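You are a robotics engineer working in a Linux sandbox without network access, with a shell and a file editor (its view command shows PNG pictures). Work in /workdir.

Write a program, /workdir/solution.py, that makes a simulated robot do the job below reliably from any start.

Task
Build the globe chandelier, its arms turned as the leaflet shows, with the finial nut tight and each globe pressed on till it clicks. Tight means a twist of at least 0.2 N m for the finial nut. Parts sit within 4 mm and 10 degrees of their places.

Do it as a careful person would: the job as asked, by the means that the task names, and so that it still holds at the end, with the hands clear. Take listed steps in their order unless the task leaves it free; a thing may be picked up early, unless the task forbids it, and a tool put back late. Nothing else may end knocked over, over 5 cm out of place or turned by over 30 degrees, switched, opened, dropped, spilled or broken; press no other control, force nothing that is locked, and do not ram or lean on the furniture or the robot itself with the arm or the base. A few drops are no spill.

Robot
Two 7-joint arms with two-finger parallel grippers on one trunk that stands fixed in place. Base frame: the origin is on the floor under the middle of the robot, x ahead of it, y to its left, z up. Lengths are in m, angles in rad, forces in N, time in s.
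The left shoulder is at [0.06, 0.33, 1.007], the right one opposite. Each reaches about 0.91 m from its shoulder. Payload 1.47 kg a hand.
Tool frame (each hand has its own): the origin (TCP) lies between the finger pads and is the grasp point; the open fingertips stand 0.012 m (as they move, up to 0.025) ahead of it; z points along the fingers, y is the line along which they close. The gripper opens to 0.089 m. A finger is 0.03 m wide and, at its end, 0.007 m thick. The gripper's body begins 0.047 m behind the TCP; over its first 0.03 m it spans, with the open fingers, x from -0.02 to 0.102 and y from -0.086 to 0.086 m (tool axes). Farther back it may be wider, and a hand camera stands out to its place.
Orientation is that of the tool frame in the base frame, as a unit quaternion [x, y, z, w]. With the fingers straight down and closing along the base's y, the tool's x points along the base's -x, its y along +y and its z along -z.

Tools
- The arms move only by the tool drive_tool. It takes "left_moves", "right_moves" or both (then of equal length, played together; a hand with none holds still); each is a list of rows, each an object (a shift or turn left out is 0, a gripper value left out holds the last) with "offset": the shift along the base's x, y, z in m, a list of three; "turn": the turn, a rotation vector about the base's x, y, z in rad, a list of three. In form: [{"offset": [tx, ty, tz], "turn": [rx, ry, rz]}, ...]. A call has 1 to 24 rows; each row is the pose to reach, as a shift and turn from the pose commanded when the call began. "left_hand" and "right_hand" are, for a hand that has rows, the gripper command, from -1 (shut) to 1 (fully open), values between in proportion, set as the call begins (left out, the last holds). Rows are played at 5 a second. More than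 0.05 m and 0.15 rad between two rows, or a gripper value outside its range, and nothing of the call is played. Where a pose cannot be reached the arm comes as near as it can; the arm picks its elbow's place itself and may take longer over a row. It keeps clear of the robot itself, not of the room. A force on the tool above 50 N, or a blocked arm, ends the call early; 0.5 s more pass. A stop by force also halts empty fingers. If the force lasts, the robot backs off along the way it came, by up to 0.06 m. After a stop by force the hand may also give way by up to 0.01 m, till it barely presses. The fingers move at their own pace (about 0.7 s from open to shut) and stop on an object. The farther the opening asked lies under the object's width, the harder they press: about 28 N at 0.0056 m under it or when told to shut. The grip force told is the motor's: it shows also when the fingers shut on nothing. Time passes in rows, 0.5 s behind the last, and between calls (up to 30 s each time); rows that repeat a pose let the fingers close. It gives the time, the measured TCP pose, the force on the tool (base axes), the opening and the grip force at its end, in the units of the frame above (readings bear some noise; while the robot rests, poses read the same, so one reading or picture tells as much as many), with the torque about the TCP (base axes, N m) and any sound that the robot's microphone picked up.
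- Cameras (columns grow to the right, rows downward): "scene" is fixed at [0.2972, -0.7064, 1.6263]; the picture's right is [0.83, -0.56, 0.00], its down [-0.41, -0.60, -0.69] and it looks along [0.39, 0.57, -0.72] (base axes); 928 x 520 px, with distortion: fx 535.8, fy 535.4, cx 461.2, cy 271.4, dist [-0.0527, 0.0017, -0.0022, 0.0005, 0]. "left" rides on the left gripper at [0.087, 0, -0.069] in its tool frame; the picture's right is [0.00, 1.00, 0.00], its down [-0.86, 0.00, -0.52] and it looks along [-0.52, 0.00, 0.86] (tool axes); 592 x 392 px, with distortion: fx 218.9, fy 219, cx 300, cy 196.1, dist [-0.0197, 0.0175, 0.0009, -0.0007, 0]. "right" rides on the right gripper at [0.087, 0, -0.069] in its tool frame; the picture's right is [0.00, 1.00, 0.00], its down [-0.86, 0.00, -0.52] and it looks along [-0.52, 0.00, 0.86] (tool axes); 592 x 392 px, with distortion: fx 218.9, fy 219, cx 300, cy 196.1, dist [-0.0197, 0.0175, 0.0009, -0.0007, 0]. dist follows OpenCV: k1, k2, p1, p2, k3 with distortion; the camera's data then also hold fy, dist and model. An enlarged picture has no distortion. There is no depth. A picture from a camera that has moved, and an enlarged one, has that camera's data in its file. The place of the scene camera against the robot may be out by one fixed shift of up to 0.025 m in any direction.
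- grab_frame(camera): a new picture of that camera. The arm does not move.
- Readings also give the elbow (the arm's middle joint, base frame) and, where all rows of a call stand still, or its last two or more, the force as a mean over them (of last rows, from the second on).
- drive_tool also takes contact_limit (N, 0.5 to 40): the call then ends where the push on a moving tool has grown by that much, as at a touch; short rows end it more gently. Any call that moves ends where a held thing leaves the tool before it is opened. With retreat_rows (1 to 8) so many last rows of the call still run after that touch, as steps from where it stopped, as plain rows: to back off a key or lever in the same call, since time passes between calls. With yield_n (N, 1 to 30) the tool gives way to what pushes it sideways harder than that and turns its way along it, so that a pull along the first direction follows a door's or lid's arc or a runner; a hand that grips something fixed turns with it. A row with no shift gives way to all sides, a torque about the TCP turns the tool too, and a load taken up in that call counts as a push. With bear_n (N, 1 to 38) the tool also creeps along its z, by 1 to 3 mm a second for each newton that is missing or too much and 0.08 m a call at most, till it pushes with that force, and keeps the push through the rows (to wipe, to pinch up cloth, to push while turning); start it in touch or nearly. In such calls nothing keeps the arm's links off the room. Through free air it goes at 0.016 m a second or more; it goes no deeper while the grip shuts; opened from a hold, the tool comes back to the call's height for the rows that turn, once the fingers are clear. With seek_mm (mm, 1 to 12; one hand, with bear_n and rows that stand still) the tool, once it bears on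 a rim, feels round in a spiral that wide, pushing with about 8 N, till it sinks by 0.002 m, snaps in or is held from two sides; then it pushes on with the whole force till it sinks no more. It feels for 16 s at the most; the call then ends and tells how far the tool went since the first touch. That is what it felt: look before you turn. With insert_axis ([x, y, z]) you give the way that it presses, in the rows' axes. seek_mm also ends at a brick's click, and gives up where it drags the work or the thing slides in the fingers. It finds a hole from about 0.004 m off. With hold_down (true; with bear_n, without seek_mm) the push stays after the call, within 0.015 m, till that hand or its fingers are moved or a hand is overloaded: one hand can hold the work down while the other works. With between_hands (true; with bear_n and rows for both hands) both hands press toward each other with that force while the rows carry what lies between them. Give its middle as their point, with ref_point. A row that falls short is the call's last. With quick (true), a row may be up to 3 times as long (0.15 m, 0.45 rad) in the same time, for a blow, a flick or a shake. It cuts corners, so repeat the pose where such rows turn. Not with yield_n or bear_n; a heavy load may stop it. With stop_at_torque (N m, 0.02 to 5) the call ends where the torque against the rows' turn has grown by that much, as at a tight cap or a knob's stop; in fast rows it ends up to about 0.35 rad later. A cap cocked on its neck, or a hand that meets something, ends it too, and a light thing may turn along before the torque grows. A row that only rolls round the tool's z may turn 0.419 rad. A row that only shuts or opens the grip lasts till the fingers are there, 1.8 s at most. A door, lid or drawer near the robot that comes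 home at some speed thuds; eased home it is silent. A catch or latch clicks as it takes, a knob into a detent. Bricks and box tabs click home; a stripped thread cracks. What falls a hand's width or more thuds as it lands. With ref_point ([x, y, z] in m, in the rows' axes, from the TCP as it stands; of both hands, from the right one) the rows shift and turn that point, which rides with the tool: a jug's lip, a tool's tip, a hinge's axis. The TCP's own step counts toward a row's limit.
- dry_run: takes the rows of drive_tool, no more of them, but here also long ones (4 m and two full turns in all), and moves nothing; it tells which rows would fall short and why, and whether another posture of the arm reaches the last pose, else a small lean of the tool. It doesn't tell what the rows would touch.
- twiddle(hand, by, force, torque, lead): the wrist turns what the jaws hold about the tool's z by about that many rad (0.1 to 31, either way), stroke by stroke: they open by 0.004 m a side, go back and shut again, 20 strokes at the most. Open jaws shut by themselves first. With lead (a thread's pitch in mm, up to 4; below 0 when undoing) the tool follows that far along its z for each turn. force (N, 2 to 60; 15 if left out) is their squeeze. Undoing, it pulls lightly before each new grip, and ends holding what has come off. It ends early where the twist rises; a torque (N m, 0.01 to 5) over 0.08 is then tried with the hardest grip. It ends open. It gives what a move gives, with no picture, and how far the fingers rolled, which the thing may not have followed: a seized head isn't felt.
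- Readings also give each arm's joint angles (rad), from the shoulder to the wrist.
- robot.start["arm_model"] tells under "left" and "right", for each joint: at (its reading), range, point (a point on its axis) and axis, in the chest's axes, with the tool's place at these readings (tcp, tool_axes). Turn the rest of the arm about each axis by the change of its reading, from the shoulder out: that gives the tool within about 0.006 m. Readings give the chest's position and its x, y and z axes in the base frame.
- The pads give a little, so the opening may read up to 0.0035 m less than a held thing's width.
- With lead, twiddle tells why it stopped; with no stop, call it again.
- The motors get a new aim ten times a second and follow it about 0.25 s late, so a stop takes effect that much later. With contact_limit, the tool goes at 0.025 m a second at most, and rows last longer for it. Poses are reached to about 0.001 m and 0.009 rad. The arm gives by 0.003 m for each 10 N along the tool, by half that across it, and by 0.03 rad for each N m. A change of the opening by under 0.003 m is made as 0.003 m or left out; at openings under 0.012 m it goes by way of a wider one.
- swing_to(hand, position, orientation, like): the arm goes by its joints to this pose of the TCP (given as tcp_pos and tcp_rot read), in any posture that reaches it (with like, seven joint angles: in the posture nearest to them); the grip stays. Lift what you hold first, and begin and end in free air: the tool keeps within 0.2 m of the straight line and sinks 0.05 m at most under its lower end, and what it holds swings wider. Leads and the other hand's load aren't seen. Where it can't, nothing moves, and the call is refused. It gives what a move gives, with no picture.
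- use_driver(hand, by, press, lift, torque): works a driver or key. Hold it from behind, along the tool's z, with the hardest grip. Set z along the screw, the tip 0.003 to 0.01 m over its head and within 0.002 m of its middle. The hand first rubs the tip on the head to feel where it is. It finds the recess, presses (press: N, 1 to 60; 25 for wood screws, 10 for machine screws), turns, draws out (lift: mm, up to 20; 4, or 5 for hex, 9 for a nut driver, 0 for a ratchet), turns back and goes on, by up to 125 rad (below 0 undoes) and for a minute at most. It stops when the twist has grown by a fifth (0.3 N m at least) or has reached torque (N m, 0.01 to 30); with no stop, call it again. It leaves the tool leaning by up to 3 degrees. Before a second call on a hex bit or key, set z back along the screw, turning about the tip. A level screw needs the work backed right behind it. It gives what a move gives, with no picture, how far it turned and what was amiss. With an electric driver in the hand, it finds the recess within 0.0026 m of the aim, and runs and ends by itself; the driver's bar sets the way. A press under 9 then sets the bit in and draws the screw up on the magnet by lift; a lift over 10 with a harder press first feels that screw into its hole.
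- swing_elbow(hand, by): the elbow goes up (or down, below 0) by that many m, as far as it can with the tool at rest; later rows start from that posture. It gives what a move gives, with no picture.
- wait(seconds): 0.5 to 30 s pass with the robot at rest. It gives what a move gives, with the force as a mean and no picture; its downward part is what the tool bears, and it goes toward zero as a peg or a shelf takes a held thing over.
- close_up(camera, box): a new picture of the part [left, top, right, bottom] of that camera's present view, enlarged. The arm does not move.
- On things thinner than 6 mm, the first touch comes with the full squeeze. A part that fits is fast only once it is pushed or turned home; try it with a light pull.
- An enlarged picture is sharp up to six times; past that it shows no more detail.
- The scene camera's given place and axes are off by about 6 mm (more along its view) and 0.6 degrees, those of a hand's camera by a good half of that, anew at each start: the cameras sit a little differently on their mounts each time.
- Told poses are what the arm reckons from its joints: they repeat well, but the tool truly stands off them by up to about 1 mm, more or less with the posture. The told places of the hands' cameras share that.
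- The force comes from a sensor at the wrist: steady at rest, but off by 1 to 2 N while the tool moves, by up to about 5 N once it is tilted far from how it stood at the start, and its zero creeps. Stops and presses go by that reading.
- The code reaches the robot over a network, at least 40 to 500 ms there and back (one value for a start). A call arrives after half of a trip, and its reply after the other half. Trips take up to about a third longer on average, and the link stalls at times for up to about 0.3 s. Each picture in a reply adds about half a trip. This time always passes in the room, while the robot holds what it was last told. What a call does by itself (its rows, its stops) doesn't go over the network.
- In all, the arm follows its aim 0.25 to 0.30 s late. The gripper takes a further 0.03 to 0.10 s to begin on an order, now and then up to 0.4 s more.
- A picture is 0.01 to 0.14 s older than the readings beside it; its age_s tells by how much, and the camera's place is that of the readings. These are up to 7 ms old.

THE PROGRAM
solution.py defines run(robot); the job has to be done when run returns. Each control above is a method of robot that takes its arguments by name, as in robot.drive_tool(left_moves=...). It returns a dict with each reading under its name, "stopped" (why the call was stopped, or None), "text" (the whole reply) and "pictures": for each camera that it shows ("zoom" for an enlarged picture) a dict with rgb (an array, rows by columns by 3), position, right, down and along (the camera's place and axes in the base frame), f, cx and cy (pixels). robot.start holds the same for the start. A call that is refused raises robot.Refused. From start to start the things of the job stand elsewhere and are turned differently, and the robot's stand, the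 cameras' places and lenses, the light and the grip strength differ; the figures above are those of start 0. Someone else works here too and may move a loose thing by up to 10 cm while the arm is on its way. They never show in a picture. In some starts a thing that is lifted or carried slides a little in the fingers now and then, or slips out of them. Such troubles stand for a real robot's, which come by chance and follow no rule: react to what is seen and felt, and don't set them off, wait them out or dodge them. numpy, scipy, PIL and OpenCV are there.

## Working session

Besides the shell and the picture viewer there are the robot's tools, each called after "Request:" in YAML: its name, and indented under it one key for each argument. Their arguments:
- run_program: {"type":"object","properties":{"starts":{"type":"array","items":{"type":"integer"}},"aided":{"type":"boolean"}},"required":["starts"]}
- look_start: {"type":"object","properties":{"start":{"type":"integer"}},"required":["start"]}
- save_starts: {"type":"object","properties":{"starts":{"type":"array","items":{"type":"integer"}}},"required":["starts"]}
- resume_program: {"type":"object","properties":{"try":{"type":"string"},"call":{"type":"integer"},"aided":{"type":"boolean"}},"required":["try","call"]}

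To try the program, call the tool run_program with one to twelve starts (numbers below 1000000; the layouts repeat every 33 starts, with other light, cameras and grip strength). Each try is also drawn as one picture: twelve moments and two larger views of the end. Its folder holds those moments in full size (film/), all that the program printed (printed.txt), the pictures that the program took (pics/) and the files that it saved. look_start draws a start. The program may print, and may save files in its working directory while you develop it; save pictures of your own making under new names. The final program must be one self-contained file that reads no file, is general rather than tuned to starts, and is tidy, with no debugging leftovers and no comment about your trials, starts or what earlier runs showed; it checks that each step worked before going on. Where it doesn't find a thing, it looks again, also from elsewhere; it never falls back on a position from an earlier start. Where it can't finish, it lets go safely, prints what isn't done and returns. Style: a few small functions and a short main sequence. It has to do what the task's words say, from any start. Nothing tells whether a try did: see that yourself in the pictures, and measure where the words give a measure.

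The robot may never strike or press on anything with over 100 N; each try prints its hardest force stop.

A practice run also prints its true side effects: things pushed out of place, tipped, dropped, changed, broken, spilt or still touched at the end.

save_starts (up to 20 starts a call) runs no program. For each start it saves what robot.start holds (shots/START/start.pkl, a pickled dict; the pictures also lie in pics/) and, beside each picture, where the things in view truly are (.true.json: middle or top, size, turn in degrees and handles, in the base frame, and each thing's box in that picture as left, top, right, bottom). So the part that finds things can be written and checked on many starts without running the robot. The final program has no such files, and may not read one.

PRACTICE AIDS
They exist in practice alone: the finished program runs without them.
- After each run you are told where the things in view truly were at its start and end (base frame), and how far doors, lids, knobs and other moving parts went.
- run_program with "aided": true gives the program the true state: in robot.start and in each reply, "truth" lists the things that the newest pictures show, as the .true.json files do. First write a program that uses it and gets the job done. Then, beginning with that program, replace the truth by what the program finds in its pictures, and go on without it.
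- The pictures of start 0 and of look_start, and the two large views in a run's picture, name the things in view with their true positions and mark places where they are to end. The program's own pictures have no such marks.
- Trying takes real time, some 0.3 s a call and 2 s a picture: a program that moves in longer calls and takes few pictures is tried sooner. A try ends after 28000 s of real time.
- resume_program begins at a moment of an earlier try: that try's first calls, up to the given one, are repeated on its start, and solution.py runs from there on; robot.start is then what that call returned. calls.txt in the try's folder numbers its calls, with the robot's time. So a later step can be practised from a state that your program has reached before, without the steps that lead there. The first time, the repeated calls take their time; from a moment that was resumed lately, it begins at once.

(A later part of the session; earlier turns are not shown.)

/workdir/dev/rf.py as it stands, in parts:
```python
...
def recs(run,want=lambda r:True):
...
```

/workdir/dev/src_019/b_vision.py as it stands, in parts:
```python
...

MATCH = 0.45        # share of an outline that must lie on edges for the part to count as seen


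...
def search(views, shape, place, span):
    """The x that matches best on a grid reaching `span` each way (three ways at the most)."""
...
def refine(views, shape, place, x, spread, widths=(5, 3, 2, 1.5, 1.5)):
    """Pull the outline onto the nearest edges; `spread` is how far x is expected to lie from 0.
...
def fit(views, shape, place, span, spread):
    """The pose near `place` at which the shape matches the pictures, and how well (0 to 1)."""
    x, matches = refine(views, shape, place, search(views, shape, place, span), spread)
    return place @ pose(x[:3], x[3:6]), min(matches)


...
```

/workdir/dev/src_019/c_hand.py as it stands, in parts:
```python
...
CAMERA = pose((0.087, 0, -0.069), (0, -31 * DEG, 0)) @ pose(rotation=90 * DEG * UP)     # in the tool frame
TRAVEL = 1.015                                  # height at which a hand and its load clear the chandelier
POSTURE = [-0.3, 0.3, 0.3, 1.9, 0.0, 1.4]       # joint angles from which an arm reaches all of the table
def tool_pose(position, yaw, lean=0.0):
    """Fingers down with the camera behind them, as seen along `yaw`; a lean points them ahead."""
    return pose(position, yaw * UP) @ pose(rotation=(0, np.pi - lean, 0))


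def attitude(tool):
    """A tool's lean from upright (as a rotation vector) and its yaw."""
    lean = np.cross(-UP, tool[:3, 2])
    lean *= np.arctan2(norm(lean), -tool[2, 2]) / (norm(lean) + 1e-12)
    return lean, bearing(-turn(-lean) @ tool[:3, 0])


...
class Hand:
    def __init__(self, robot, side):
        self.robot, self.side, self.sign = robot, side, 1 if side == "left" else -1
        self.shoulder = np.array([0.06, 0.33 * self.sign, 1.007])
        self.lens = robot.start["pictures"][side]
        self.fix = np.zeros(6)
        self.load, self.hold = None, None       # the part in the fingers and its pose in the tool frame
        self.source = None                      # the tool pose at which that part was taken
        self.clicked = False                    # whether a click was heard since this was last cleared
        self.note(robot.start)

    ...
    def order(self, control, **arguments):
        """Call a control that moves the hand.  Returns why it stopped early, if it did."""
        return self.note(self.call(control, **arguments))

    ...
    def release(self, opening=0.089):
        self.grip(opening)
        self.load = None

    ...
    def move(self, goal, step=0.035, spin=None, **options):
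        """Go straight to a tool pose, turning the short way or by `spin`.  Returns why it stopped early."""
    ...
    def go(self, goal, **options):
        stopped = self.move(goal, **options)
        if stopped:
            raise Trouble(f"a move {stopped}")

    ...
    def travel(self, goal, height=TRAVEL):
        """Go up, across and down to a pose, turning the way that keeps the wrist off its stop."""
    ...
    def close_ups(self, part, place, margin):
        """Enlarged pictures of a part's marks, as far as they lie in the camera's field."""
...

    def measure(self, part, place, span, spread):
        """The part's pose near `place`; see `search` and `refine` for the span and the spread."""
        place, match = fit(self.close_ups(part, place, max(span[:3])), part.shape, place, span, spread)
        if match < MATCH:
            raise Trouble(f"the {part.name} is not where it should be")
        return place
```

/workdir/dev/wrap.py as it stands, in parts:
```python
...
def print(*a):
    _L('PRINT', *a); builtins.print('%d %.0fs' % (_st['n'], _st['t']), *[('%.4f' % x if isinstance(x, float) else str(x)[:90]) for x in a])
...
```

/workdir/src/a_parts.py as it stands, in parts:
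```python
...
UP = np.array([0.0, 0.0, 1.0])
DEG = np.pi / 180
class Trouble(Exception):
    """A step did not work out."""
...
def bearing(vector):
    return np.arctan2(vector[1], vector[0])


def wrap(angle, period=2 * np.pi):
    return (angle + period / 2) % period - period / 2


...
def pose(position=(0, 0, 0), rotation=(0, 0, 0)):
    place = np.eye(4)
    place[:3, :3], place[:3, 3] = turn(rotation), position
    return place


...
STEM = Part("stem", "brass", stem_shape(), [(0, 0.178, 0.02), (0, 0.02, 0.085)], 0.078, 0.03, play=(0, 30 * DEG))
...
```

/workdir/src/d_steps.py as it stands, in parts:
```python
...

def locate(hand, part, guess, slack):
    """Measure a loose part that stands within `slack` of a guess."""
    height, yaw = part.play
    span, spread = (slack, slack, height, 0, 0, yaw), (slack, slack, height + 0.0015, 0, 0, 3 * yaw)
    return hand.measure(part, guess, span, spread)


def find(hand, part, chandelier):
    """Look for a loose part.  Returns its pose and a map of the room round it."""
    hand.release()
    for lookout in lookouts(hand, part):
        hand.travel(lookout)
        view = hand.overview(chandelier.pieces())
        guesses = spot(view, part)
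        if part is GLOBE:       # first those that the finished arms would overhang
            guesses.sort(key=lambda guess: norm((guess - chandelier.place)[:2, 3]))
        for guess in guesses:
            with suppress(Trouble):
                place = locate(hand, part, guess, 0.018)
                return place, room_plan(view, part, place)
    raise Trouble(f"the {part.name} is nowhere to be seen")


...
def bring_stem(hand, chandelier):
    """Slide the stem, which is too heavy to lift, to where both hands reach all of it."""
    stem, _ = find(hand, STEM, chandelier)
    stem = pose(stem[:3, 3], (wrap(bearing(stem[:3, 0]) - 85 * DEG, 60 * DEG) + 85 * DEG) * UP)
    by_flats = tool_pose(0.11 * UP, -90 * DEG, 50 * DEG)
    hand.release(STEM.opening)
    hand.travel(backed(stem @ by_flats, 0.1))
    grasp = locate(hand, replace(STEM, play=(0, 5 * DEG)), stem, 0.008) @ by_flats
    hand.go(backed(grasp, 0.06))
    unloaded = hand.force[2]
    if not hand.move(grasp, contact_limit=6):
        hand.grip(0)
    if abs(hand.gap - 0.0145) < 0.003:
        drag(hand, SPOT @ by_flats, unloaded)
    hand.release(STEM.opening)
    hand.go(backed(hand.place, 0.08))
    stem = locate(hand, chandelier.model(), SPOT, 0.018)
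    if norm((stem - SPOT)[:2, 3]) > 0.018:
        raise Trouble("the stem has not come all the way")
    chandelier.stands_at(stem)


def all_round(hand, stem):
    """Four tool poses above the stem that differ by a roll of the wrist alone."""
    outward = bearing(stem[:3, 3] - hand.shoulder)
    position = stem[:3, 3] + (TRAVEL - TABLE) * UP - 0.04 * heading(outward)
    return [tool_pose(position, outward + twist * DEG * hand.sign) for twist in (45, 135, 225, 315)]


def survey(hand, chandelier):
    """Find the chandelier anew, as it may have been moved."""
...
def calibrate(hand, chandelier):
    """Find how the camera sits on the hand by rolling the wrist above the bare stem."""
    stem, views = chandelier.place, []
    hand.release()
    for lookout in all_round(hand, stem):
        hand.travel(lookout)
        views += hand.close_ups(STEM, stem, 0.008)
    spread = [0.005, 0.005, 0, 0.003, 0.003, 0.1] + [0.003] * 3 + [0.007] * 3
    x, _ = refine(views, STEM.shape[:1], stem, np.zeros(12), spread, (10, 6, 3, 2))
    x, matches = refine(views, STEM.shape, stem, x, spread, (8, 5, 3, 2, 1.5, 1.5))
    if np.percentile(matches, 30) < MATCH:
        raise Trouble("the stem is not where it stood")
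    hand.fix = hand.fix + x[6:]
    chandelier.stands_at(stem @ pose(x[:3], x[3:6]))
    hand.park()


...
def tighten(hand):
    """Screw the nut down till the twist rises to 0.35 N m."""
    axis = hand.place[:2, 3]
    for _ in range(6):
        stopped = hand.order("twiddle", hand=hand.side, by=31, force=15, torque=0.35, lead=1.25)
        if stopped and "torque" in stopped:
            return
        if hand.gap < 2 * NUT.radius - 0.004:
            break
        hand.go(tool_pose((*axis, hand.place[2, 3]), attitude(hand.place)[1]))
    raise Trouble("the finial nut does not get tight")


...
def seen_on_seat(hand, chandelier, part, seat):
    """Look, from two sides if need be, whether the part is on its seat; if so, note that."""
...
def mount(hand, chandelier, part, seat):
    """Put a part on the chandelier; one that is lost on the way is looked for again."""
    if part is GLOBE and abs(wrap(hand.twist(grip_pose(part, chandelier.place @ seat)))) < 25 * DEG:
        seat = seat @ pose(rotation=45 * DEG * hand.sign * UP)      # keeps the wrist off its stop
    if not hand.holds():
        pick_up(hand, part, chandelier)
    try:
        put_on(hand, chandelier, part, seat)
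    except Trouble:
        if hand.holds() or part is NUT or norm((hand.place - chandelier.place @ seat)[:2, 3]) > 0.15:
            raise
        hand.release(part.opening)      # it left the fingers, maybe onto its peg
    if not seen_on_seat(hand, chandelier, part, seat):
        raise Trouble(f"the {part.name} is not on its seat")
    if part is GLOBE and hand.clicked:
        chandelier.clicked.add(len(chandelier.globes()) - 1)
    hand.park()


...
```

```bash
cd /workdir/dev; cat > t_doubt.py <<'EOF'
from rf import *
import re
runs=sorted(os.path.basename(d) for p in sys.argv[1:] for d in glob.glob('/workdir/runs/'+p))
out=[]
for run in runs:
    tr={}
    for l in open('/workdir/runs/%s/log.txt'%run):
        m=re.match(r'\d+ \d+s FIT \w+ stem \[(\d+).*truth \[([-\d.]+), ([-\d.]+)\] z[\d.]+ y([-\d]+)',l)
        if m: tr[int(m.group(1))]=np.array(m.groups()[1:],float)
    s=run
    for k,r in enumerate(recs(run,lambda r:r['kind']=='fit' and r['name'] in (('stem','find'),('stem','bring_stem')))):
        shape,place,span,spread,(p0,q0)=r['rest']; shape=[np.array(p,float) for p in shape]; t=tr[r['ids'][0]]
        p1,q1=fit(r['views'],shape,place,span,tuple(spread)+(0.003,)*3+(0.007,)*3)
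        e=lambda p:np.r_[(p[:2,3]-t[:2])*1000,wrap(bearing(p[:3,0])-t[2]*DEG,60*DEG)/DEG]
        out.append(np.r_[k%3,q0,q1,e(p0),e(p1)]); s+=' | q%.2f>%.2f (%.0f,%.0f,%.0f)>(%.0f,%.0f,%.0f)'%tuple(out[-1][1:])
    print(s,flush=True)
out=np.array(out)
for k in range(3):
    o=out[out[:,0]==k]; print(k,'q min',o[:,1:3].min(0),'rms',np.sqrt((o[:,3:]**2).mean(0)).round(1),'max',np.abs(o[:,3:]).max(0).round(1))
EOF
python t_doubt.py '017*' '019*' '021*' | cut -c1-260
```

```text
017_start12 | q0.92>0.92 (3,-0,0)>(4,-0,0) | q0.73>0.74 (4,-2,-1)>(3,-1,0) | q0.80>0.84 (1,-1,-1)>(1,-1,-1)
017_start15 | q0.91>0.91 (3,-4,0)>(5,-4,-0) | q0.76>0.75 (6,-7,-2)>(3,-6,-0) | q0.84>0.83 (6,-3,-1)>(6,-3,-0)
017_start16 | q0.78>0.92 (1,3,1)>(1,1,-0) | q0.71>0.71 (-3,2,-1)>(-2,2,-0) | q0.82>0.83 (-4,0,-2)>(-4,-1,-1)
017_start17 | q0.94>0.94 (-4,1,-1)>(-2,1,-1) | q0.81>0.82 (-0,1,-1)>(-1,1,-1) | q0.84>0.83 (-1,2,-1)>(-1,2,-1)
017_start18 | q0.90>0.92 (6,1,-0)>(7,1,-0) | q0.71>0.78 (10,-3,2)>(8,-2,2) | q0.79>0.84 (6,4,1)>(5,4,-0)
017_start19 | q0.84>0.83 (1,2,-0)>(3,1,-0) | q0.76>0.78 (4,2,-1)>(3,2,-1) | q0.84>0.84 (4,1,-0)>(4,1,-0)
017_start3 | q0.80>0.90 (-4,-2,-0)>(-2,-3,-0) | q0.80>0.84 (-3,-3,-1)>(-4,-3,-1) | q0.84>0.85 (-3,-2,-0)>(-3,-2,-0)
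017_start34 | q0.68>0.78 (-8,-3,6)>(-6,-1,-0) | q0.81>0.82 (-10,2,1)>(-9,1,-0) | q0.76>0.83 (-8,-3,-2)>(-7,-3,-1)
017_start39 | q0.74>0.88 (-1,1,-0)>(1,1,0) | q0.74>0.75 (-2,1,-1)>(-2,1,-1) | q0.80>0.84 (-1,0,-2)>(-2,0,-1)
017_start47 | q0.76>0.80 (-3,-7,-9)>(-2,-4,-2) | q0.84>0.81 (-8,-3,-2)>(-7,-4,-2) | q0.83>0.83 (-4,-6,-2)>(-4,-5,-2)
019_start33 | q0.85>0.83 (-2,-3,0)>(-3,-3,0) | q0.85>0.83 (-3,-3,-1)>(-3,-3,-1) | q0.84>0.85 (-3,-2,-3)>(-3,-2,-2)
019_start42 | q0.80>0.80 (-3,2,0)>(-3,1,0) | q0.82>0.81 (-5,1,-0)>(-5,1,-0) | q0.86>0.86 (-3,-0,-2)>(-3,-0,-2)
019_start43 | q0.78>0.88 (-5,1,0)>(-5,1,-0) | q0.62>0.64 (-9,-3,-0)>(-8,-2,0) | q0.83>0.83 (-8,-0,-0)>(-9,-1,-0)
019_start44 | q0.94>0.94 (-2,1,-0)>(-0,1,-0) | q0.81>0.81 (-6,3,-1)>(-5,2,-0) | q0.84>0.85 (-3,0,-1)>(-5,0,-1)
019_start45 | q0.96>0.96 (-0,-2,1)>(2,-2,-0) | q0.82>0.83 (0,-2,-1)>(0,-2,-1) | q0.85>0.84 (0,-2,-1)>(0,-2,-1)
019_start46 | q0.96>0.96 (1,3,-2)>(4,2,-1) | q0.73>0.72 (3,4,-2)>(2,4,-1) | q0.87>0.86 (3,4,-2)>(3,4,-2)
019_start48 | q0.89>0.89 (-3,-0,0)>(-1,0,0) | q0.80>0.80 (-4,1,1)>(-4,0,0) | q0.86>0.84 (-2,-0,-1)>(-2,-0,-1)
019_start49 | q0.95>0.95 (2,2,-0)>(3,3,-0) | q0.78>0.79 (3,1,-1)>(3,1,-1) | q0.87>0.87 (3,2,-2)>(2,2,-1)
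019_start50 | q0.94>0.94 (-1,2,-1)>(1,2,-1) | q0.77>0.78 (-1,3,-2)>(-1,3,-2) | q0.90>0.88 (-2,3,-3)>(-2,3,-3)
019_start51 | q0.82>0.90 (-0,-3,-3)>(2,-2,-0) | q0.74>0.78 (-2,-2,-4)>(-2,-2,-2) | q0.84>0.86 (-0,-2,-5)>(-2,-2,-5)
019_start52 | q0.86>0.83 (0,-0,-1)>(2,1,-1) | q0.81>0.78 (3,2,-1)>(3,2,-1) | q0.85>0.84 (4,1,-1)>(4,1,-1)
019_start67 | q0.93>0.93 (0,-0,-0)>(1,0,-0) | q0.79>0.80 (1,-1,-1)>(1,-1,-1) | q0.86>0.85 (1,0,-1)>(1,0,-1)
021_start66 | q0.85>0.86 (5,-3,0)>(5,-2,0) | q0.77>0.76 (7,-0,-2)>(5,-1,-0) | q0.87>0.84 (5,-1,-2)>(3,-2,-2) | q0.94>0.94 (4,-3,-1)>(5,-3,-1) | q0.77>0.80 (7,-1,-3)>(4,-2,-1) | q0.87>0.86 (5,-1,-2)>(5,-1,-1)
021_start76 | q0.72>0.85 (1,1,-1)>(1,3,-0) | q0.73>0.76 (-2,1,-2)>(-2,1,-1) | q0.87>0.87 (-2,1,-3)>(-4,1,-3) | q0.94>0.97 (-0,-0,-1)>(1,2,0) | q0.79>0.81 (-3,1,-1)>(-3,1,-1) | q0.86>0.85 (-2,1,-2)>(-2,1,-2)
021_start78 | q0.82>0.94 (-0,1,-1)>(-0,1,-0) | q0.76>0.78 (-7,2,-2)>(-5,2,-2) | q0.87>0.87 (-5,-0,-3)>(-6,-1,-4) | q0.95>0.96 (-1,-0,2)>(-0,-1,3) | q0.82>0.82 (-6,-1,-1)>(-5,-1,-1) | q0.88>0.87 (-5,0,-4)>(-5,0,-3)
021_start79 | q0.95>0.96 (2,-3,-0)>(3,-2,0) | q0.74>0.74 (7,-2,-2)>(6,-2,-1) | q0.88>0.87 (5,-1,-1)>(5,-2,-1) | q0.97>0.96 (2,-2,0)>(3,-3,0) | q0.77>0.80 (6,-1,-0)>(5,-2,0) | q0.86>0.85 (5,-1,-3)>(5,-1,-2)
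021_start80 | q0.97>0.97 (7,1,-1)>(6,0,-1) | q0.70>0.75 (10,-1,1)>(8,-1,-1) | q0.87>0.88 (7,2,-2)>(7,2,-1) | q0.92>0.96 (6,2,2)>(6,-0,-1) | q0.80>0.82 (9,3,-1)>(6,2,-1) | q0.86>0.87 (8,2,-2)>(8,2,-1)
021_start84 | q0.79>0.88 (-7,-4,-1)>(-6,-2,-0) | q0.51>0.53 (-4,-1,2)>(-4,-1,2) | q0.85>0.85 (-9,-4,-2)>(-7,-4,-2) | q0.95>0.94 (-6,-4,-1)>(-6,-2,0) | q0.49>0.55 (-15,-5,-5)>(-14,-5,-4) | q0.81>0.84 (-10,-4,-3)>(-8,-4,-3)
0 q min [0.6811 0.7825] rms [3.6 2.5 2.  3.6 1.9 0.7] max [7.7 7.  8.9 7.1 4.1 2.7]
1 q min [0.4864 0.5258] rms [6.1 2.5 1.7 5.1 2.2 1.3] max [15.   6.7  4.6 13.6  5.5  4.3]
2 q min [0.7622 0.8258] rms [4.7 2.3 2.1 4.6 2.2 1.9] max [9.8 6.  5.4 8.5 5.4 4.9]
```

```bash
cd /workdir/dev; python rf.py 021_start84 13 14 42 43
```

```text
(no output)
```

View /tmp/o.png

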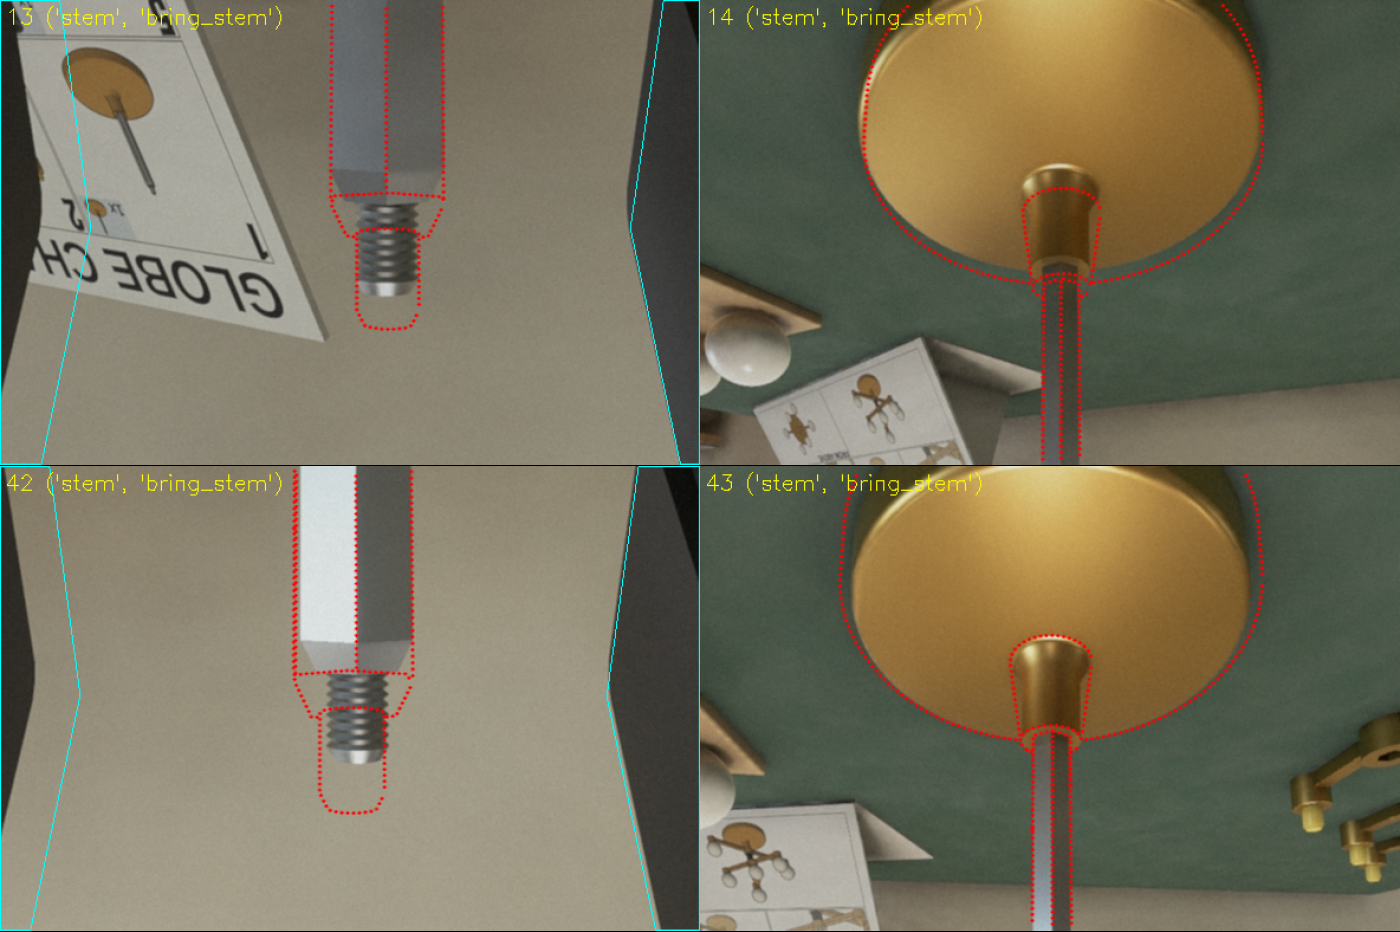

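```bash
cd /workdir/dev; sed -e 's/p1,q1=fit.*/p1,q1=fit(r["views"],shape,place,(span[0],span[1],0.008),(span[0],span[1],0.004,0,0,spread[5])) if k%3 else (p0,q0)/' t_doubt.py > t_z.py; python t_z.py '016*' '017*' '018*' '019*' '021*' | cut -c1-260 | grep -E "^[012] |start(84|43|80|7|12|18|34) "
```

```text
016_start12 | q0.94>0.94 (3,-0,0)>(3,-0,0) | q0.53>0.79 (4,-2,-3)>(2,-1,-1) | q0.76>0.82 (1,-1,-2)>(1,-1,-2)
016_start7 | q0.90>0.90 (6,-3,-0)>(6,-3,-0) | q0.45>0.80 (3,-4,-3)>(1,-3,-0) | q0.68>0.85 (2,-3,-3)>(1,-3,-2)
017_start12 | q0.92>0.92 (3,-0,0)>(3,-0,0) | q0.73>0.80 (4,-2,-1)>(2,-1,0) | q0.80>0.81 (1,-1,-1)>(1,-1,-1)
017_start18 | q0.90>0.90 (6,1,-0)>(6,1,-0) | q0.71>0.85 (10,-3,2)>(5,-1,-0) | q0.79>0.85 (6,4,1)>(4,4,-1)
017_start34 | q0.68>0.68 (-8,-3,6)>(-8,-3,6) | q0.81>0.82 (-10,2,1)>(-8,1,-0) | q0.76>0.82 (-8,-3,-2)>(-7,-3,-2)
019_start43 | q0.78>0.78 (-5,1,0)>(-5,1,0) | q0.62>0.79 (-9,-3,-0)>(-8,-3,-0) | q0.83>0.83 (-8,-0,-0)>(-8,-0,-0)
021_start80 | q0.97>0.97 (7,1,-1)>(7,1,-1) | q0.70>0.80 (10,-1,1)>(7,-1,-1) | q0.87>0.85 (7,2,-2)>(6,2,-2) | q0.92>0.92 (6,2,2)>(6,2,2) | q0.80>0.84 (9,3,-1)>(6,2,-1) | q0.86>0.86 (8,2,-2)>(8,2,-2)
021_start84 | q0.79>0.79 (-7,-4,-1)>(-7,-4,-1) | q0.51>0.75 (-4,-1,2)>(-8,1,-0) | q0.85>0.87 (-9,-4,-2)>(-7,-4,-2) | q0.95>0.95 (-6,-4,-1)>(-6,-4,-1) | q0.49>0.76 (-15,-5,-5)>(-7,-4,-1) | q0.81>0.85 (-10,-4,-3)>(-7,-4,-3)
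0 q min [0.6811 0.6811] rms [3.4 2.6 2.5 3.4 2.6 2.5] max [ 7.7  7.3 10.7  7.7  7.3 10.7]
1 q min [0.4505 0.4221] rms [5.7 2.5 1.7 4.2 2.2 1.3] max [15.   6.7  4.6  8.2  5.3  5.5]
2 q min [0.64   0.8107] rms [4.3 2.3 2.  4.1 2.3 1.8] max [9.8 6.  5.4 8.3 6.  5.2]
```

```bash
cd /workdir/dev; python t_z.py '016*' '017*' '018*' '019*' '020*' '021*' > /tmp/tz.txt; grep -E ">0\.[456]" /tmp/tz.txt | cut -c1-200; tail -3 /tmp/tz.txt
```

```text
016_start14 | q0.88>0.88 (1,-0,-1)>(1,-0,-1) | q0.76>0.69 (1,0,-2)>(3,-0,1) | q0.64>0.85 (3,-0,0)>(0,-1,-1)
017_start34 | q0.68>0.68 (-8,-3,6)>(-8,-3,6) | q0.81>0.82 (-10,2,1)>(-8,1,-0) | q0.76>0.82 (-8,-3,-2)>(-7,-3,-2)
018_start35 | q0.73>0.73 (-1,2,11)>(-1,2,11) | q0.73>0.68 (-3,1,-0)>(-1,1,-0) | q0.83>0.81 (-2,0,-3)>(-0,1,-1)
018_start47 | q0.84>0.84 (-2,-7,-7)>(-2,-7,-7) | q0.77>0.42 (-11,-2,-2)>(-7,-2,5) | q0.84>0.84 (-4,-6,-2)>(-4,-6,-2)
0 q min [0.6811 0.6811] rms [3.4 2.6 2.3 3.4 2.6 2.3] max [ 7.7  7.3 10.7  7.7  7.3 10.7]
1 q min [0.4505 0.4221] rms [5.6 2.5 1.7 4.2 2.2 1.3] max [15.   6.7  4.6  8.2  5.3  5.5]
2 q min [0.64   0.8107] rms [4.3 2.3 2.  4.1 2.2 1.8] max [9.8 6.  5.4 8.3 6.  5.2]
```

```bash
cd /workdir/dev; python - <<'EOF'
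s=open('t_doubt.py').read()
s=s.replace("p1,q1=fit(r['views'],shape,place,span,tuple(spread)+(0.003,)*3+(0.007,)*3)",
"""D=(0.003,)*3+(0.007,)*3
        if k%3==0: p1,q1=fit(r['views'],shape,place,span,tuple(spread)+D); first=p1
        elif k%3==1:
            g=pose(first[:3,3],(wrap(bearing(first[:3,0])-85*DEG,60*DEG)+85*DEG)*UP)
            if abs(wrap(bearing(g[:3,0])-bearing(place[:3,0])))>.5: g=g@pose(rotation=-np.sign(wrap(bearing(g[:3,0])-bearing(place[:3,0])))*60*DEG*UP)
            p1,q1=fit(r['views'],shape,g,(.008,.008,.008),(.008,.008,.004,0,0,15*DEG)+D)
        else: p1,q1=fit(r['views'],shape,place,span,tuple(spread)+D)""")
open('t_z.py','w').write(s)
EOF
python t_z.py '016*' '017*' '018*' '019*' '020*' '021*' > /tmp/tz.txt; grep -E ">0\.[0-6]" /tmp/tz.txt | cut -c1-200; tail -3 /tmp/tz.txt
```

```text
018_start35 | q0.73>0.73 (-1,2,11)>(-1,1,8) | q0.73>0.67 (-3,1,-0)>(-1,1,-0) | q0.83>0.84 (-2,0,-3)>(-2,0,-2)
0 q min [0.6811 0.7303] rms [3.4 2.6 2.3 3.4 2.2 1.3] max [ 7.7  7.3 10.7  7.1  5.3  8.3]
1 q min [0.4505 0.6729] rms [5.6 2.5 1.7 4.  2.2 0.9] max [15.   6.7  4.6  7.8  5.2  2. ]
2 q min [0.64   0.7989] rms [4.3 2.3 2.  4.2 2.1 1.8] max [9.8 6.  5.4 8.5 5.4 4.9]
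```

```bash
cd /workdir; cat > dev/t_q.py <<'EOF'
import sys,glob,re,collections,numpy as np
Q=collections.defaultdict(lambda:([],[]))
for p in sys.argv[1:]:
  for d in sorted(glob.glob('/workdir/runs/%s'%p)):
    for l in open(d+'/log.txt'):
        m=re.match(r'(\d+) \d+s FIT (\w+) ([a-z ]+) \[.*\(([-\d.]+) ([-\d.]+) ([-\d.]+) .* q([\d.]+).*truth \[([-\d.]+), ([-\d.]+)\] z([\d.]+) y[-\d]+ t(\d+)',l)
        if not m or m.group(2) in('check_hold',): continue
        x,y,z,q,tx,ty,tz,t=map(float,m.groups()[3:])
        ok=np.hypot(x-tx,y-ty)<(0.012 if m.group(3)=='stem' else 0.007) and abs(z-tz)<0.012
        Q[m.group(2),m.group(3)][0 if ok else 1].append((q,d.split('/')[-1].replace('start','')+':'+m.group(1)))
for k,(a,b) in sorted(Q.items()):
    a.sort(); b.sort(reverse=True)
    print('%-26s true n%3d'%(' '.join(k),len(a)),'med %.2f'%a[len(a)//2][0] if a else '',' '.join('%.2f(%s)'%x for x in a[:4]),'| false n%d'%len(b),' '.join('%.2f(%s)'%x for x in b[:4]))
EOF
python dev/t_q.py '017*' '018*' '019*' '021*'
```

```text
bring_stem stem            true n 83 med 0.81 0.51(021_84:14) 0.62(019_43:13) 0.70(021_80:14) 0.71(017_16:15) | false n1 0.49(021_84:43)
find finial nut            true n 49 med 1.00 0.98(021_76:260) 0.99(017_3:254) 0.99(019_50:233) 1.00(017_12:219) | false n8 0.56(021_66:392) 0.55(021_66:406) 0.53(021_66:316) 0.51(021_66:456)
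find globe                 true n198 med 1.00 0.98(017_17:364) 0.98(017_34:250) 0.98(017_3:287) 0.99(017_3:344) | false n59 0.41(017_47:736) 0.38(018_47:526) 0.35(018_40:473) 0.35(018_37:439)
find long arm              true n 40 med 0.92 0.78(019_50:67) 0.80(018_37:64) 0.81(017_19:73) 0.81(019_49:64) | false n98 0.51(021_84:347) 0.50(021_84:401) 0.50(021_84:298) 0.49(021_84:452)
find medium arm            true n 49 med 0.93 0.79(017_3:128) 0.81(018_36:161) 0.84(018_36:178) 0.84(021_80:172) | false n0 
find short arm             true n 55 med 0.89 0.80(019_43:187) 0.83(021_76:228) 0.85(017_15:205) 0.87(019_51:194) | false n34 0.31(017_16:344) 0.30(017_16:321) 0.27(017_16:287) 0.25(017_16:346)
find sleeve                true n 72 med 0.99 0.86(018_40:114) 0.87(019_33:101) 0.89(019_44:121) 0.90(017_17:159) | false n0 
find stem                  true n 42 med 0.89 0.68(017_34:9) 0.72(021_76:9) 0.73(018_35:9) 0.74(017_39:9) | false n0 
seen_on_seat finial nut    true n 33 med 0.93 0.84(018_41:279) 0.86(017_18:303) 0.87(017_17:302) 0.87(017_3:282) | false n0 
seen_on_seat globe         true n198 med 1.00 0.99(017_34:272) 0.99(017_34:298) 0.99(017_3:421) 0.99(018_35:374) | false n0 
seen_on_seat long arm      true n 37 med 0.66 0.39(021_84:204) 0.60(019_67:90) 0.61(017_17:153) 0.61(017_39:90) | false n0 
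seen_on_seat medium arm    true n 35 med 0.73 0.69(019_42:184) 0.69(019_45:155) 0.70(017_12:149) 0.70(017_17:209) | false n0 
seen_on_seat short arm     true n 35 med 0.88 0.86(017_39:203) 0.87(017_3:228) 0.87(019_33:330) 0.87(019_42:245) | false n2 0.30(017_16:239) 0.14(017_16:236)
seen_on_seat sleeve        true n 70 med 0.79 0.73(017_34:121) 0.75(017_12:119) 0.75(017_18:130) 0.75(018_40:134) | false n0 
sight stem                 true n215 med 0.89 0.77(018_47:260) 0.77(019_50:142) 0.80(018_47:185) 0.81(017_34:229) | false n1 0.12(017_16:231)
survey stem                true n 55 med 0.87 0.27(018_37:283) 0.32(018_36:395) 0.34(018_41:285) 0.36(018_38:276) | false n34 0.62(017_16:312) 0.48(017_16:253) 0.24(017_16:305) 0.21(017_16:244)
take finial nut            true n 49 med 1.00 0.99(017_15:241) 0.99(017_34:219) 0.99(018_41:253) 0.99(019_33:340) | false n7 0.60(021_66:460) 0.58(021_66:320) 0.52(021_66:346) 0.50(021_66:439)
take globe                 true n198 med 1.00 0.97(021_76:323) 0.99(017_12:280) 0.99(018_38:288) 0.99(018_40:386) | false n0 
take long arm              true n 40 med 0.91 0.66(018_47:72) 0.67(021_84:144) 0.88(021_84:120) 0.89(018_36:72) | false n5 0.29(021_84:457) 0.29(021_84:251) 0.27(021_84:406) 0.26(021_84:303)
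take medium arm            true n 48 med 0.91 0.87(021_76:165) 0.89(017_16:135) 0.89(018_36:183) 0.89(021_80:177) | false n1 0.07(018_40:146)
take short arm             true n 55 med 0.88 0.70(017_47:265) 0.74(017_47:287) 0.77(017_47:401) 0.78(017_19:200) | false n0 
take sleeve                true n 72 med 0.99 0.89(017_18:219) 0.92(017_15:105) 0.92(017_47:168) 0.92(018_47:249) | false n0 
touch_globe globe          true n 96 med 1.00 0.99(019_33:594) 1.00(019_33:561) 1.00(019_33:568) 1.00(019_33:611) | false n0 
```

```bash
cd /workdir/dev; python rf.py 021_start84 200 201 203 204
```

```text
(no output)
```

View /tmp/o.png

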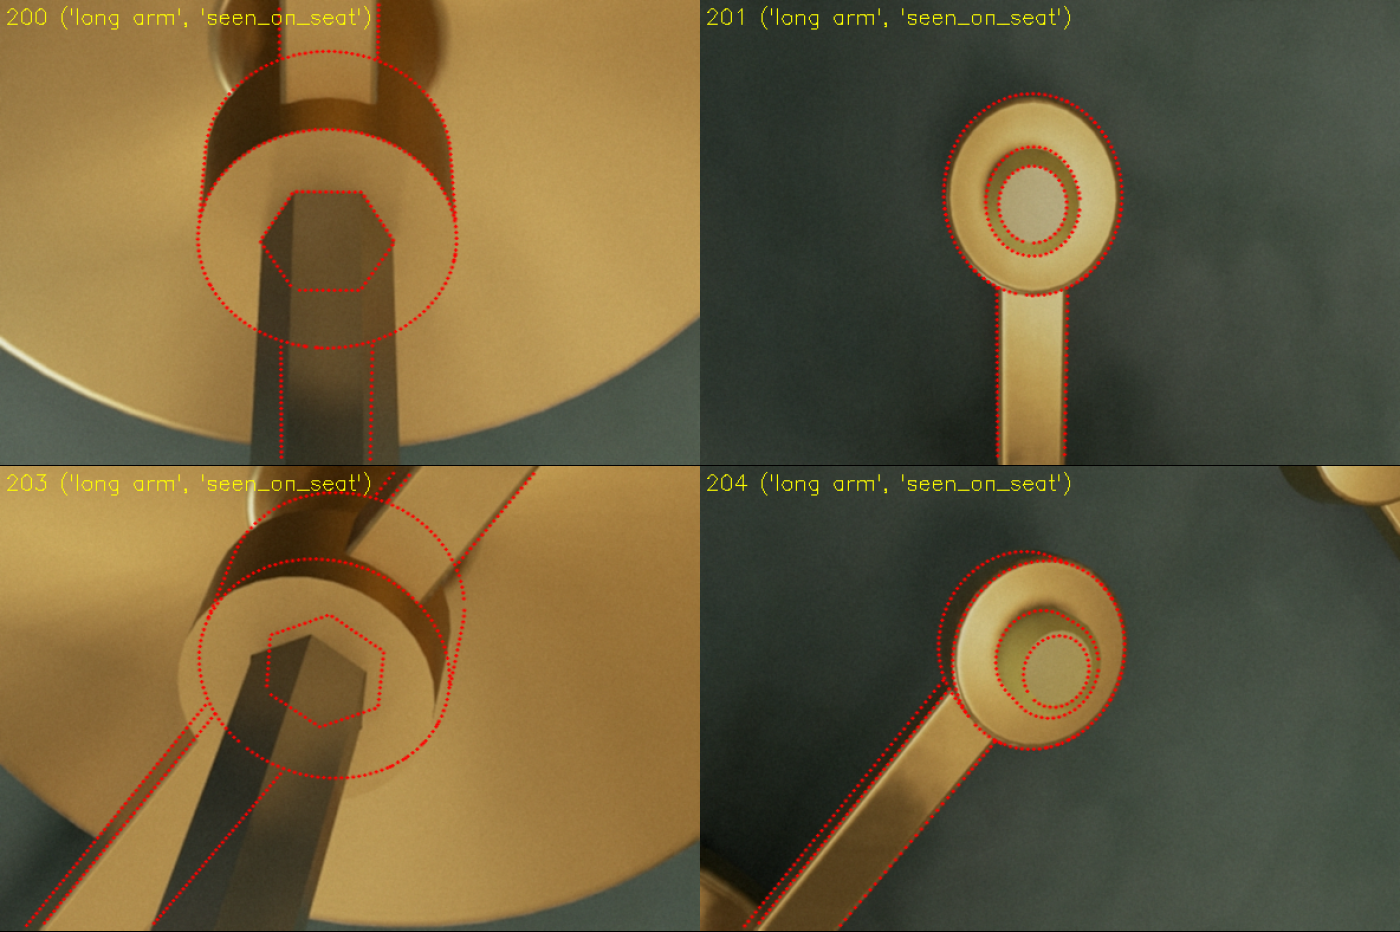

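```bash
cd /workdir; cp -r src dev/src_021; python - <<'EOF'
import re
def sub(f,a,b):
    s=open(f).read(); assert s.count(a)==1,(f,a,s.count(a)); open(f,'w').write(s.replace(a,b))
B,C,D='src/b_vision.py','src/c_hand.py','src/d_steps.py'
sub(B,'''MATCH = 0.45        # share of an outline that must lie on edges for the part to count as seen
''','''MATCH = 0.45        # share of an outline that must lie on edges for a part to count as seen where it is expected
SURE = 0.65         # the same where it might be taken for something else
''')
sub(C,'''        self.fix = np.zeros(6)
''','''        self.fix = np.zeros(6)                  # of the camera's told place, see View
        self.doubt = np.repeat([0.003, 0.007], 3)       # how far that fix may still be out
''')
sub(C,'''    def measure(self, part, place, span, spread):
        """The part's pose near `place`; see `search` and `refine` for the span and the spread."""
        place, match = fit(self.close_ups(part, place, max(span[:3])), part.shape, place, span, spread)
        if match < MATCH:
''','''    def measure(self, part, place, span, spread, least=MATCH):
        """The part's pose near `place`; see `search` and `refine` for the span and the spread."""
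        spread = np.append(np.pad(spread, (0, 6 - len(spread))), self.doubt)
        place, match = fit(self.close_ups(part, place, max(span[:3])), part.shape, place, span, spread)
        if match < least:
''')
sub(D,'''def locate(hand, part, guess, slack):''','''def locate(hand, part, guess, slack, least=MATCH):''')
sub(D,'''    return hand.measure(part, guess, span, spread)
''','''    return hand.measure(part, guess, span, spread, least)
''')
sub(D,'''locate(hand, part, guess, 0.018)
                return place''','''locate(hand, part, guess, 0.018, SURE)
                return place''')
sub(D,'''    grasp = locate(hand, replace(STEM, play=(0, 5 * DEG)), stem, 0.008) @ by_flats
''','''    grasp = hand.measure(STEM, stem, (0.008, 0.008, 0.008), (0.008, 0.008, 0.004, 0, 0, 15 * DEG)) @ by_flats
''')
sub(D,'''    stem, views = chandelier.place, []
    hand.release()
    for lookout in all_round(hand, stem):
        hand.travel(lookout)
        views += hand.close_ups(STEM, stem, 0.008)
    spread = [0.005, 0.005, 0, 0.003, 0.003, 0.1] + [0.003] * 3 + [0.007] * 3
    x, _ = refine(views, STEM.shape[:1], stem, np.zeros(12), spread, (10, 6, 3, 2))
    x, matches = refine(views, STEM.shape, stem, x, spread, (8, 5, 3, 2, 1.5, 1.5))
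    if np.percentile(matches, 30) < MATCH:
        raise Trouble("the stem is not where it stood")
    hand.fix = hand.fix + x[6:]
''','''    stem, views, shifts = chandelier.place, [], []
    hand.release()
    for lookout in all_round(hand, stem):
        hand.travel(lookout)
        pair = hand.close_ups(STEM, stem, 0.01)
        shifts.append(fit(pair, STEM.shape, stem, (0.018, 0.018), (0.012, 0.012))[0][:3, 3] - stem[:3, 3])
        views += pair
    stem = pose(np.mean(shifts, 0)) @ stem      # the camera's errors cancel over the four rolls
    spread = (0.005, 0.005, 0, 0.003, 0.003, 0.1, *hand.doubt)
    x = search(views, STEM.shape, stem, (0, 0, 0, 0, 0, 0, 0.01, 0.01))
    x, _ = refine(views, STEM.shape[:1], stem, x, spread, (10, 6, 3))
    x, matches = refine(views, STEM.shape, stem, x, spread, (8, 5, 3, 2, 1.5, 1.5))
    if np.percentile(matches, 30) < SURE:
        raise Trouble("the stem is not where it stood")
    hand.fix, hand.doubt = x[6:], np.zeros(6)
''')
sub(D,'''    """Screw the nut down till the twist rises to 0.35 N m."""
    axis = hand.place[:2, 3]
    for _ in range(6):
        stopped = hand.order("twiddle", hand=hand.side, by=31, force=15, torque=0.35, lead=1.25)
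''','''    """Screw the nut down till the twist rises well over 0.2 N m; less is asked as long as the fingers slip."""
    axis = hand.place[:2, 3]
    for torque in (0.33, 0.33, 0.33, 0.29, 0.26, 0.24, 0.24, 0.24):
        stopped = hand.order("twiddle", hand=hand.side, by=31, force=15, torque=torque, lead=1.25)
''')
sub(D,'''        hand.go(tool_pose((*axis, hand.place[2, 3]), attitude(hand.place)[1]))''','''        hand.move(tool_pose((*axis, hand.place[2, 3]), attitude(hand.place)[1]))''')
sub(D,'''    if not seen_on_seat(hand, chandelier, part, seat):
        raise Trouble(f"the {part.name} is not on its seat")
''','''    if not seen_on_seat(hand, chandelier, part, seat):
        survey(hand, chandelier)
        if not seen_on_seat(hand, chandelier, part, seat):
            raise Trouble(f"the {part.name} is not on its seat")
''')
EOF
cat dev/build.sh; awk 'length>118' src/*.py; grep -n "hand.fix\|self.fix" src/*.py
```

```text
#!/bin/bash
# build.sh [dev]
cd /workdir; cat src/*.py > solution.py; [ "$1" = dev ] && cat dev/wrap.py >> solution.py; python -m py_compile solution.py && wc -l solution.py
src/b_vision.py:25:        self.picture, self.rgb, self.fix, self.tensors = picture, picture["rgb"], fix, {}
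src/b_vision.py:33:        pic, fix = self.picture, self.fix + refix
src/c_hand.py:36:        self.fix = np.zeros(6)                  # of the camera's told place, see View
src/c_hand.py:150:        return View(picture, self.fix, fingers + blind)
src/d_steps.py:240:    hand.fix, hand.doubt = x[6:], np.zeros(6)
```

```bash
cd /workdir; sed -i 's/    hand.fix, hand.doubt = x\[6:\], np.zeros(6)/    hand.fix, hand.doubt = hand.fix + x[6:], np.zeros(6)/' src/d_steps.py; python - <<'EOF'
f='/workdir/src/c_hand.py'; s=open(f).read()
s=s.replace('''        self.fix = np.zeros(6)                  # of the camera's told place, see View
        self.doubt = np.repeat([0.003, 0.007], 3)       # how far that fix may still be out
''','''        self.fix = np.zeros(6)                  # of the camera's told place, see View
        self.doubt = MOUNTING                   # how far that fix may still be out
''')
s=s.replace('''TRAVEL = 1.015 ''','''MOUNTING = np.repeat([0.003, 0.007], 3)         # usual errors of a camera's told place and axes
TRAVEL = 1.015 ''')
open(f,'w').write(s)
EOF
sed -n 1,12p src/c_hand.py; dev/build.sh dev
```

```text
# ---------------------------------------------------------------- the hands

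CAMERA = pose((0.087, 0, -0.069), (0, -31 * DEG, 0)) @ pose(rotation=90 * DEG * UP)     # in the tool frame
MOUNTING = np.repeat([0.003, 0.007], 3)         # usual errors of a camera's told place and axes
TRAVEL = 1.015                                  # height at which a hand and its load clear the chandelier
POSTURE = [-0.3, 0.3, 0.3, 1.9, 0.0, 1.4]       # joint angles from which an arm reaches all of the table


def tool_pose(position, yaw, lean=0.0):
    """Fingers down with the camera behind them, as seen along `yaw`; a lean points them ahead."""
    return pose(position, yaw * UP) @ pose(rotation=(0, np.pi - lean, 0))

1053 solution.py
```

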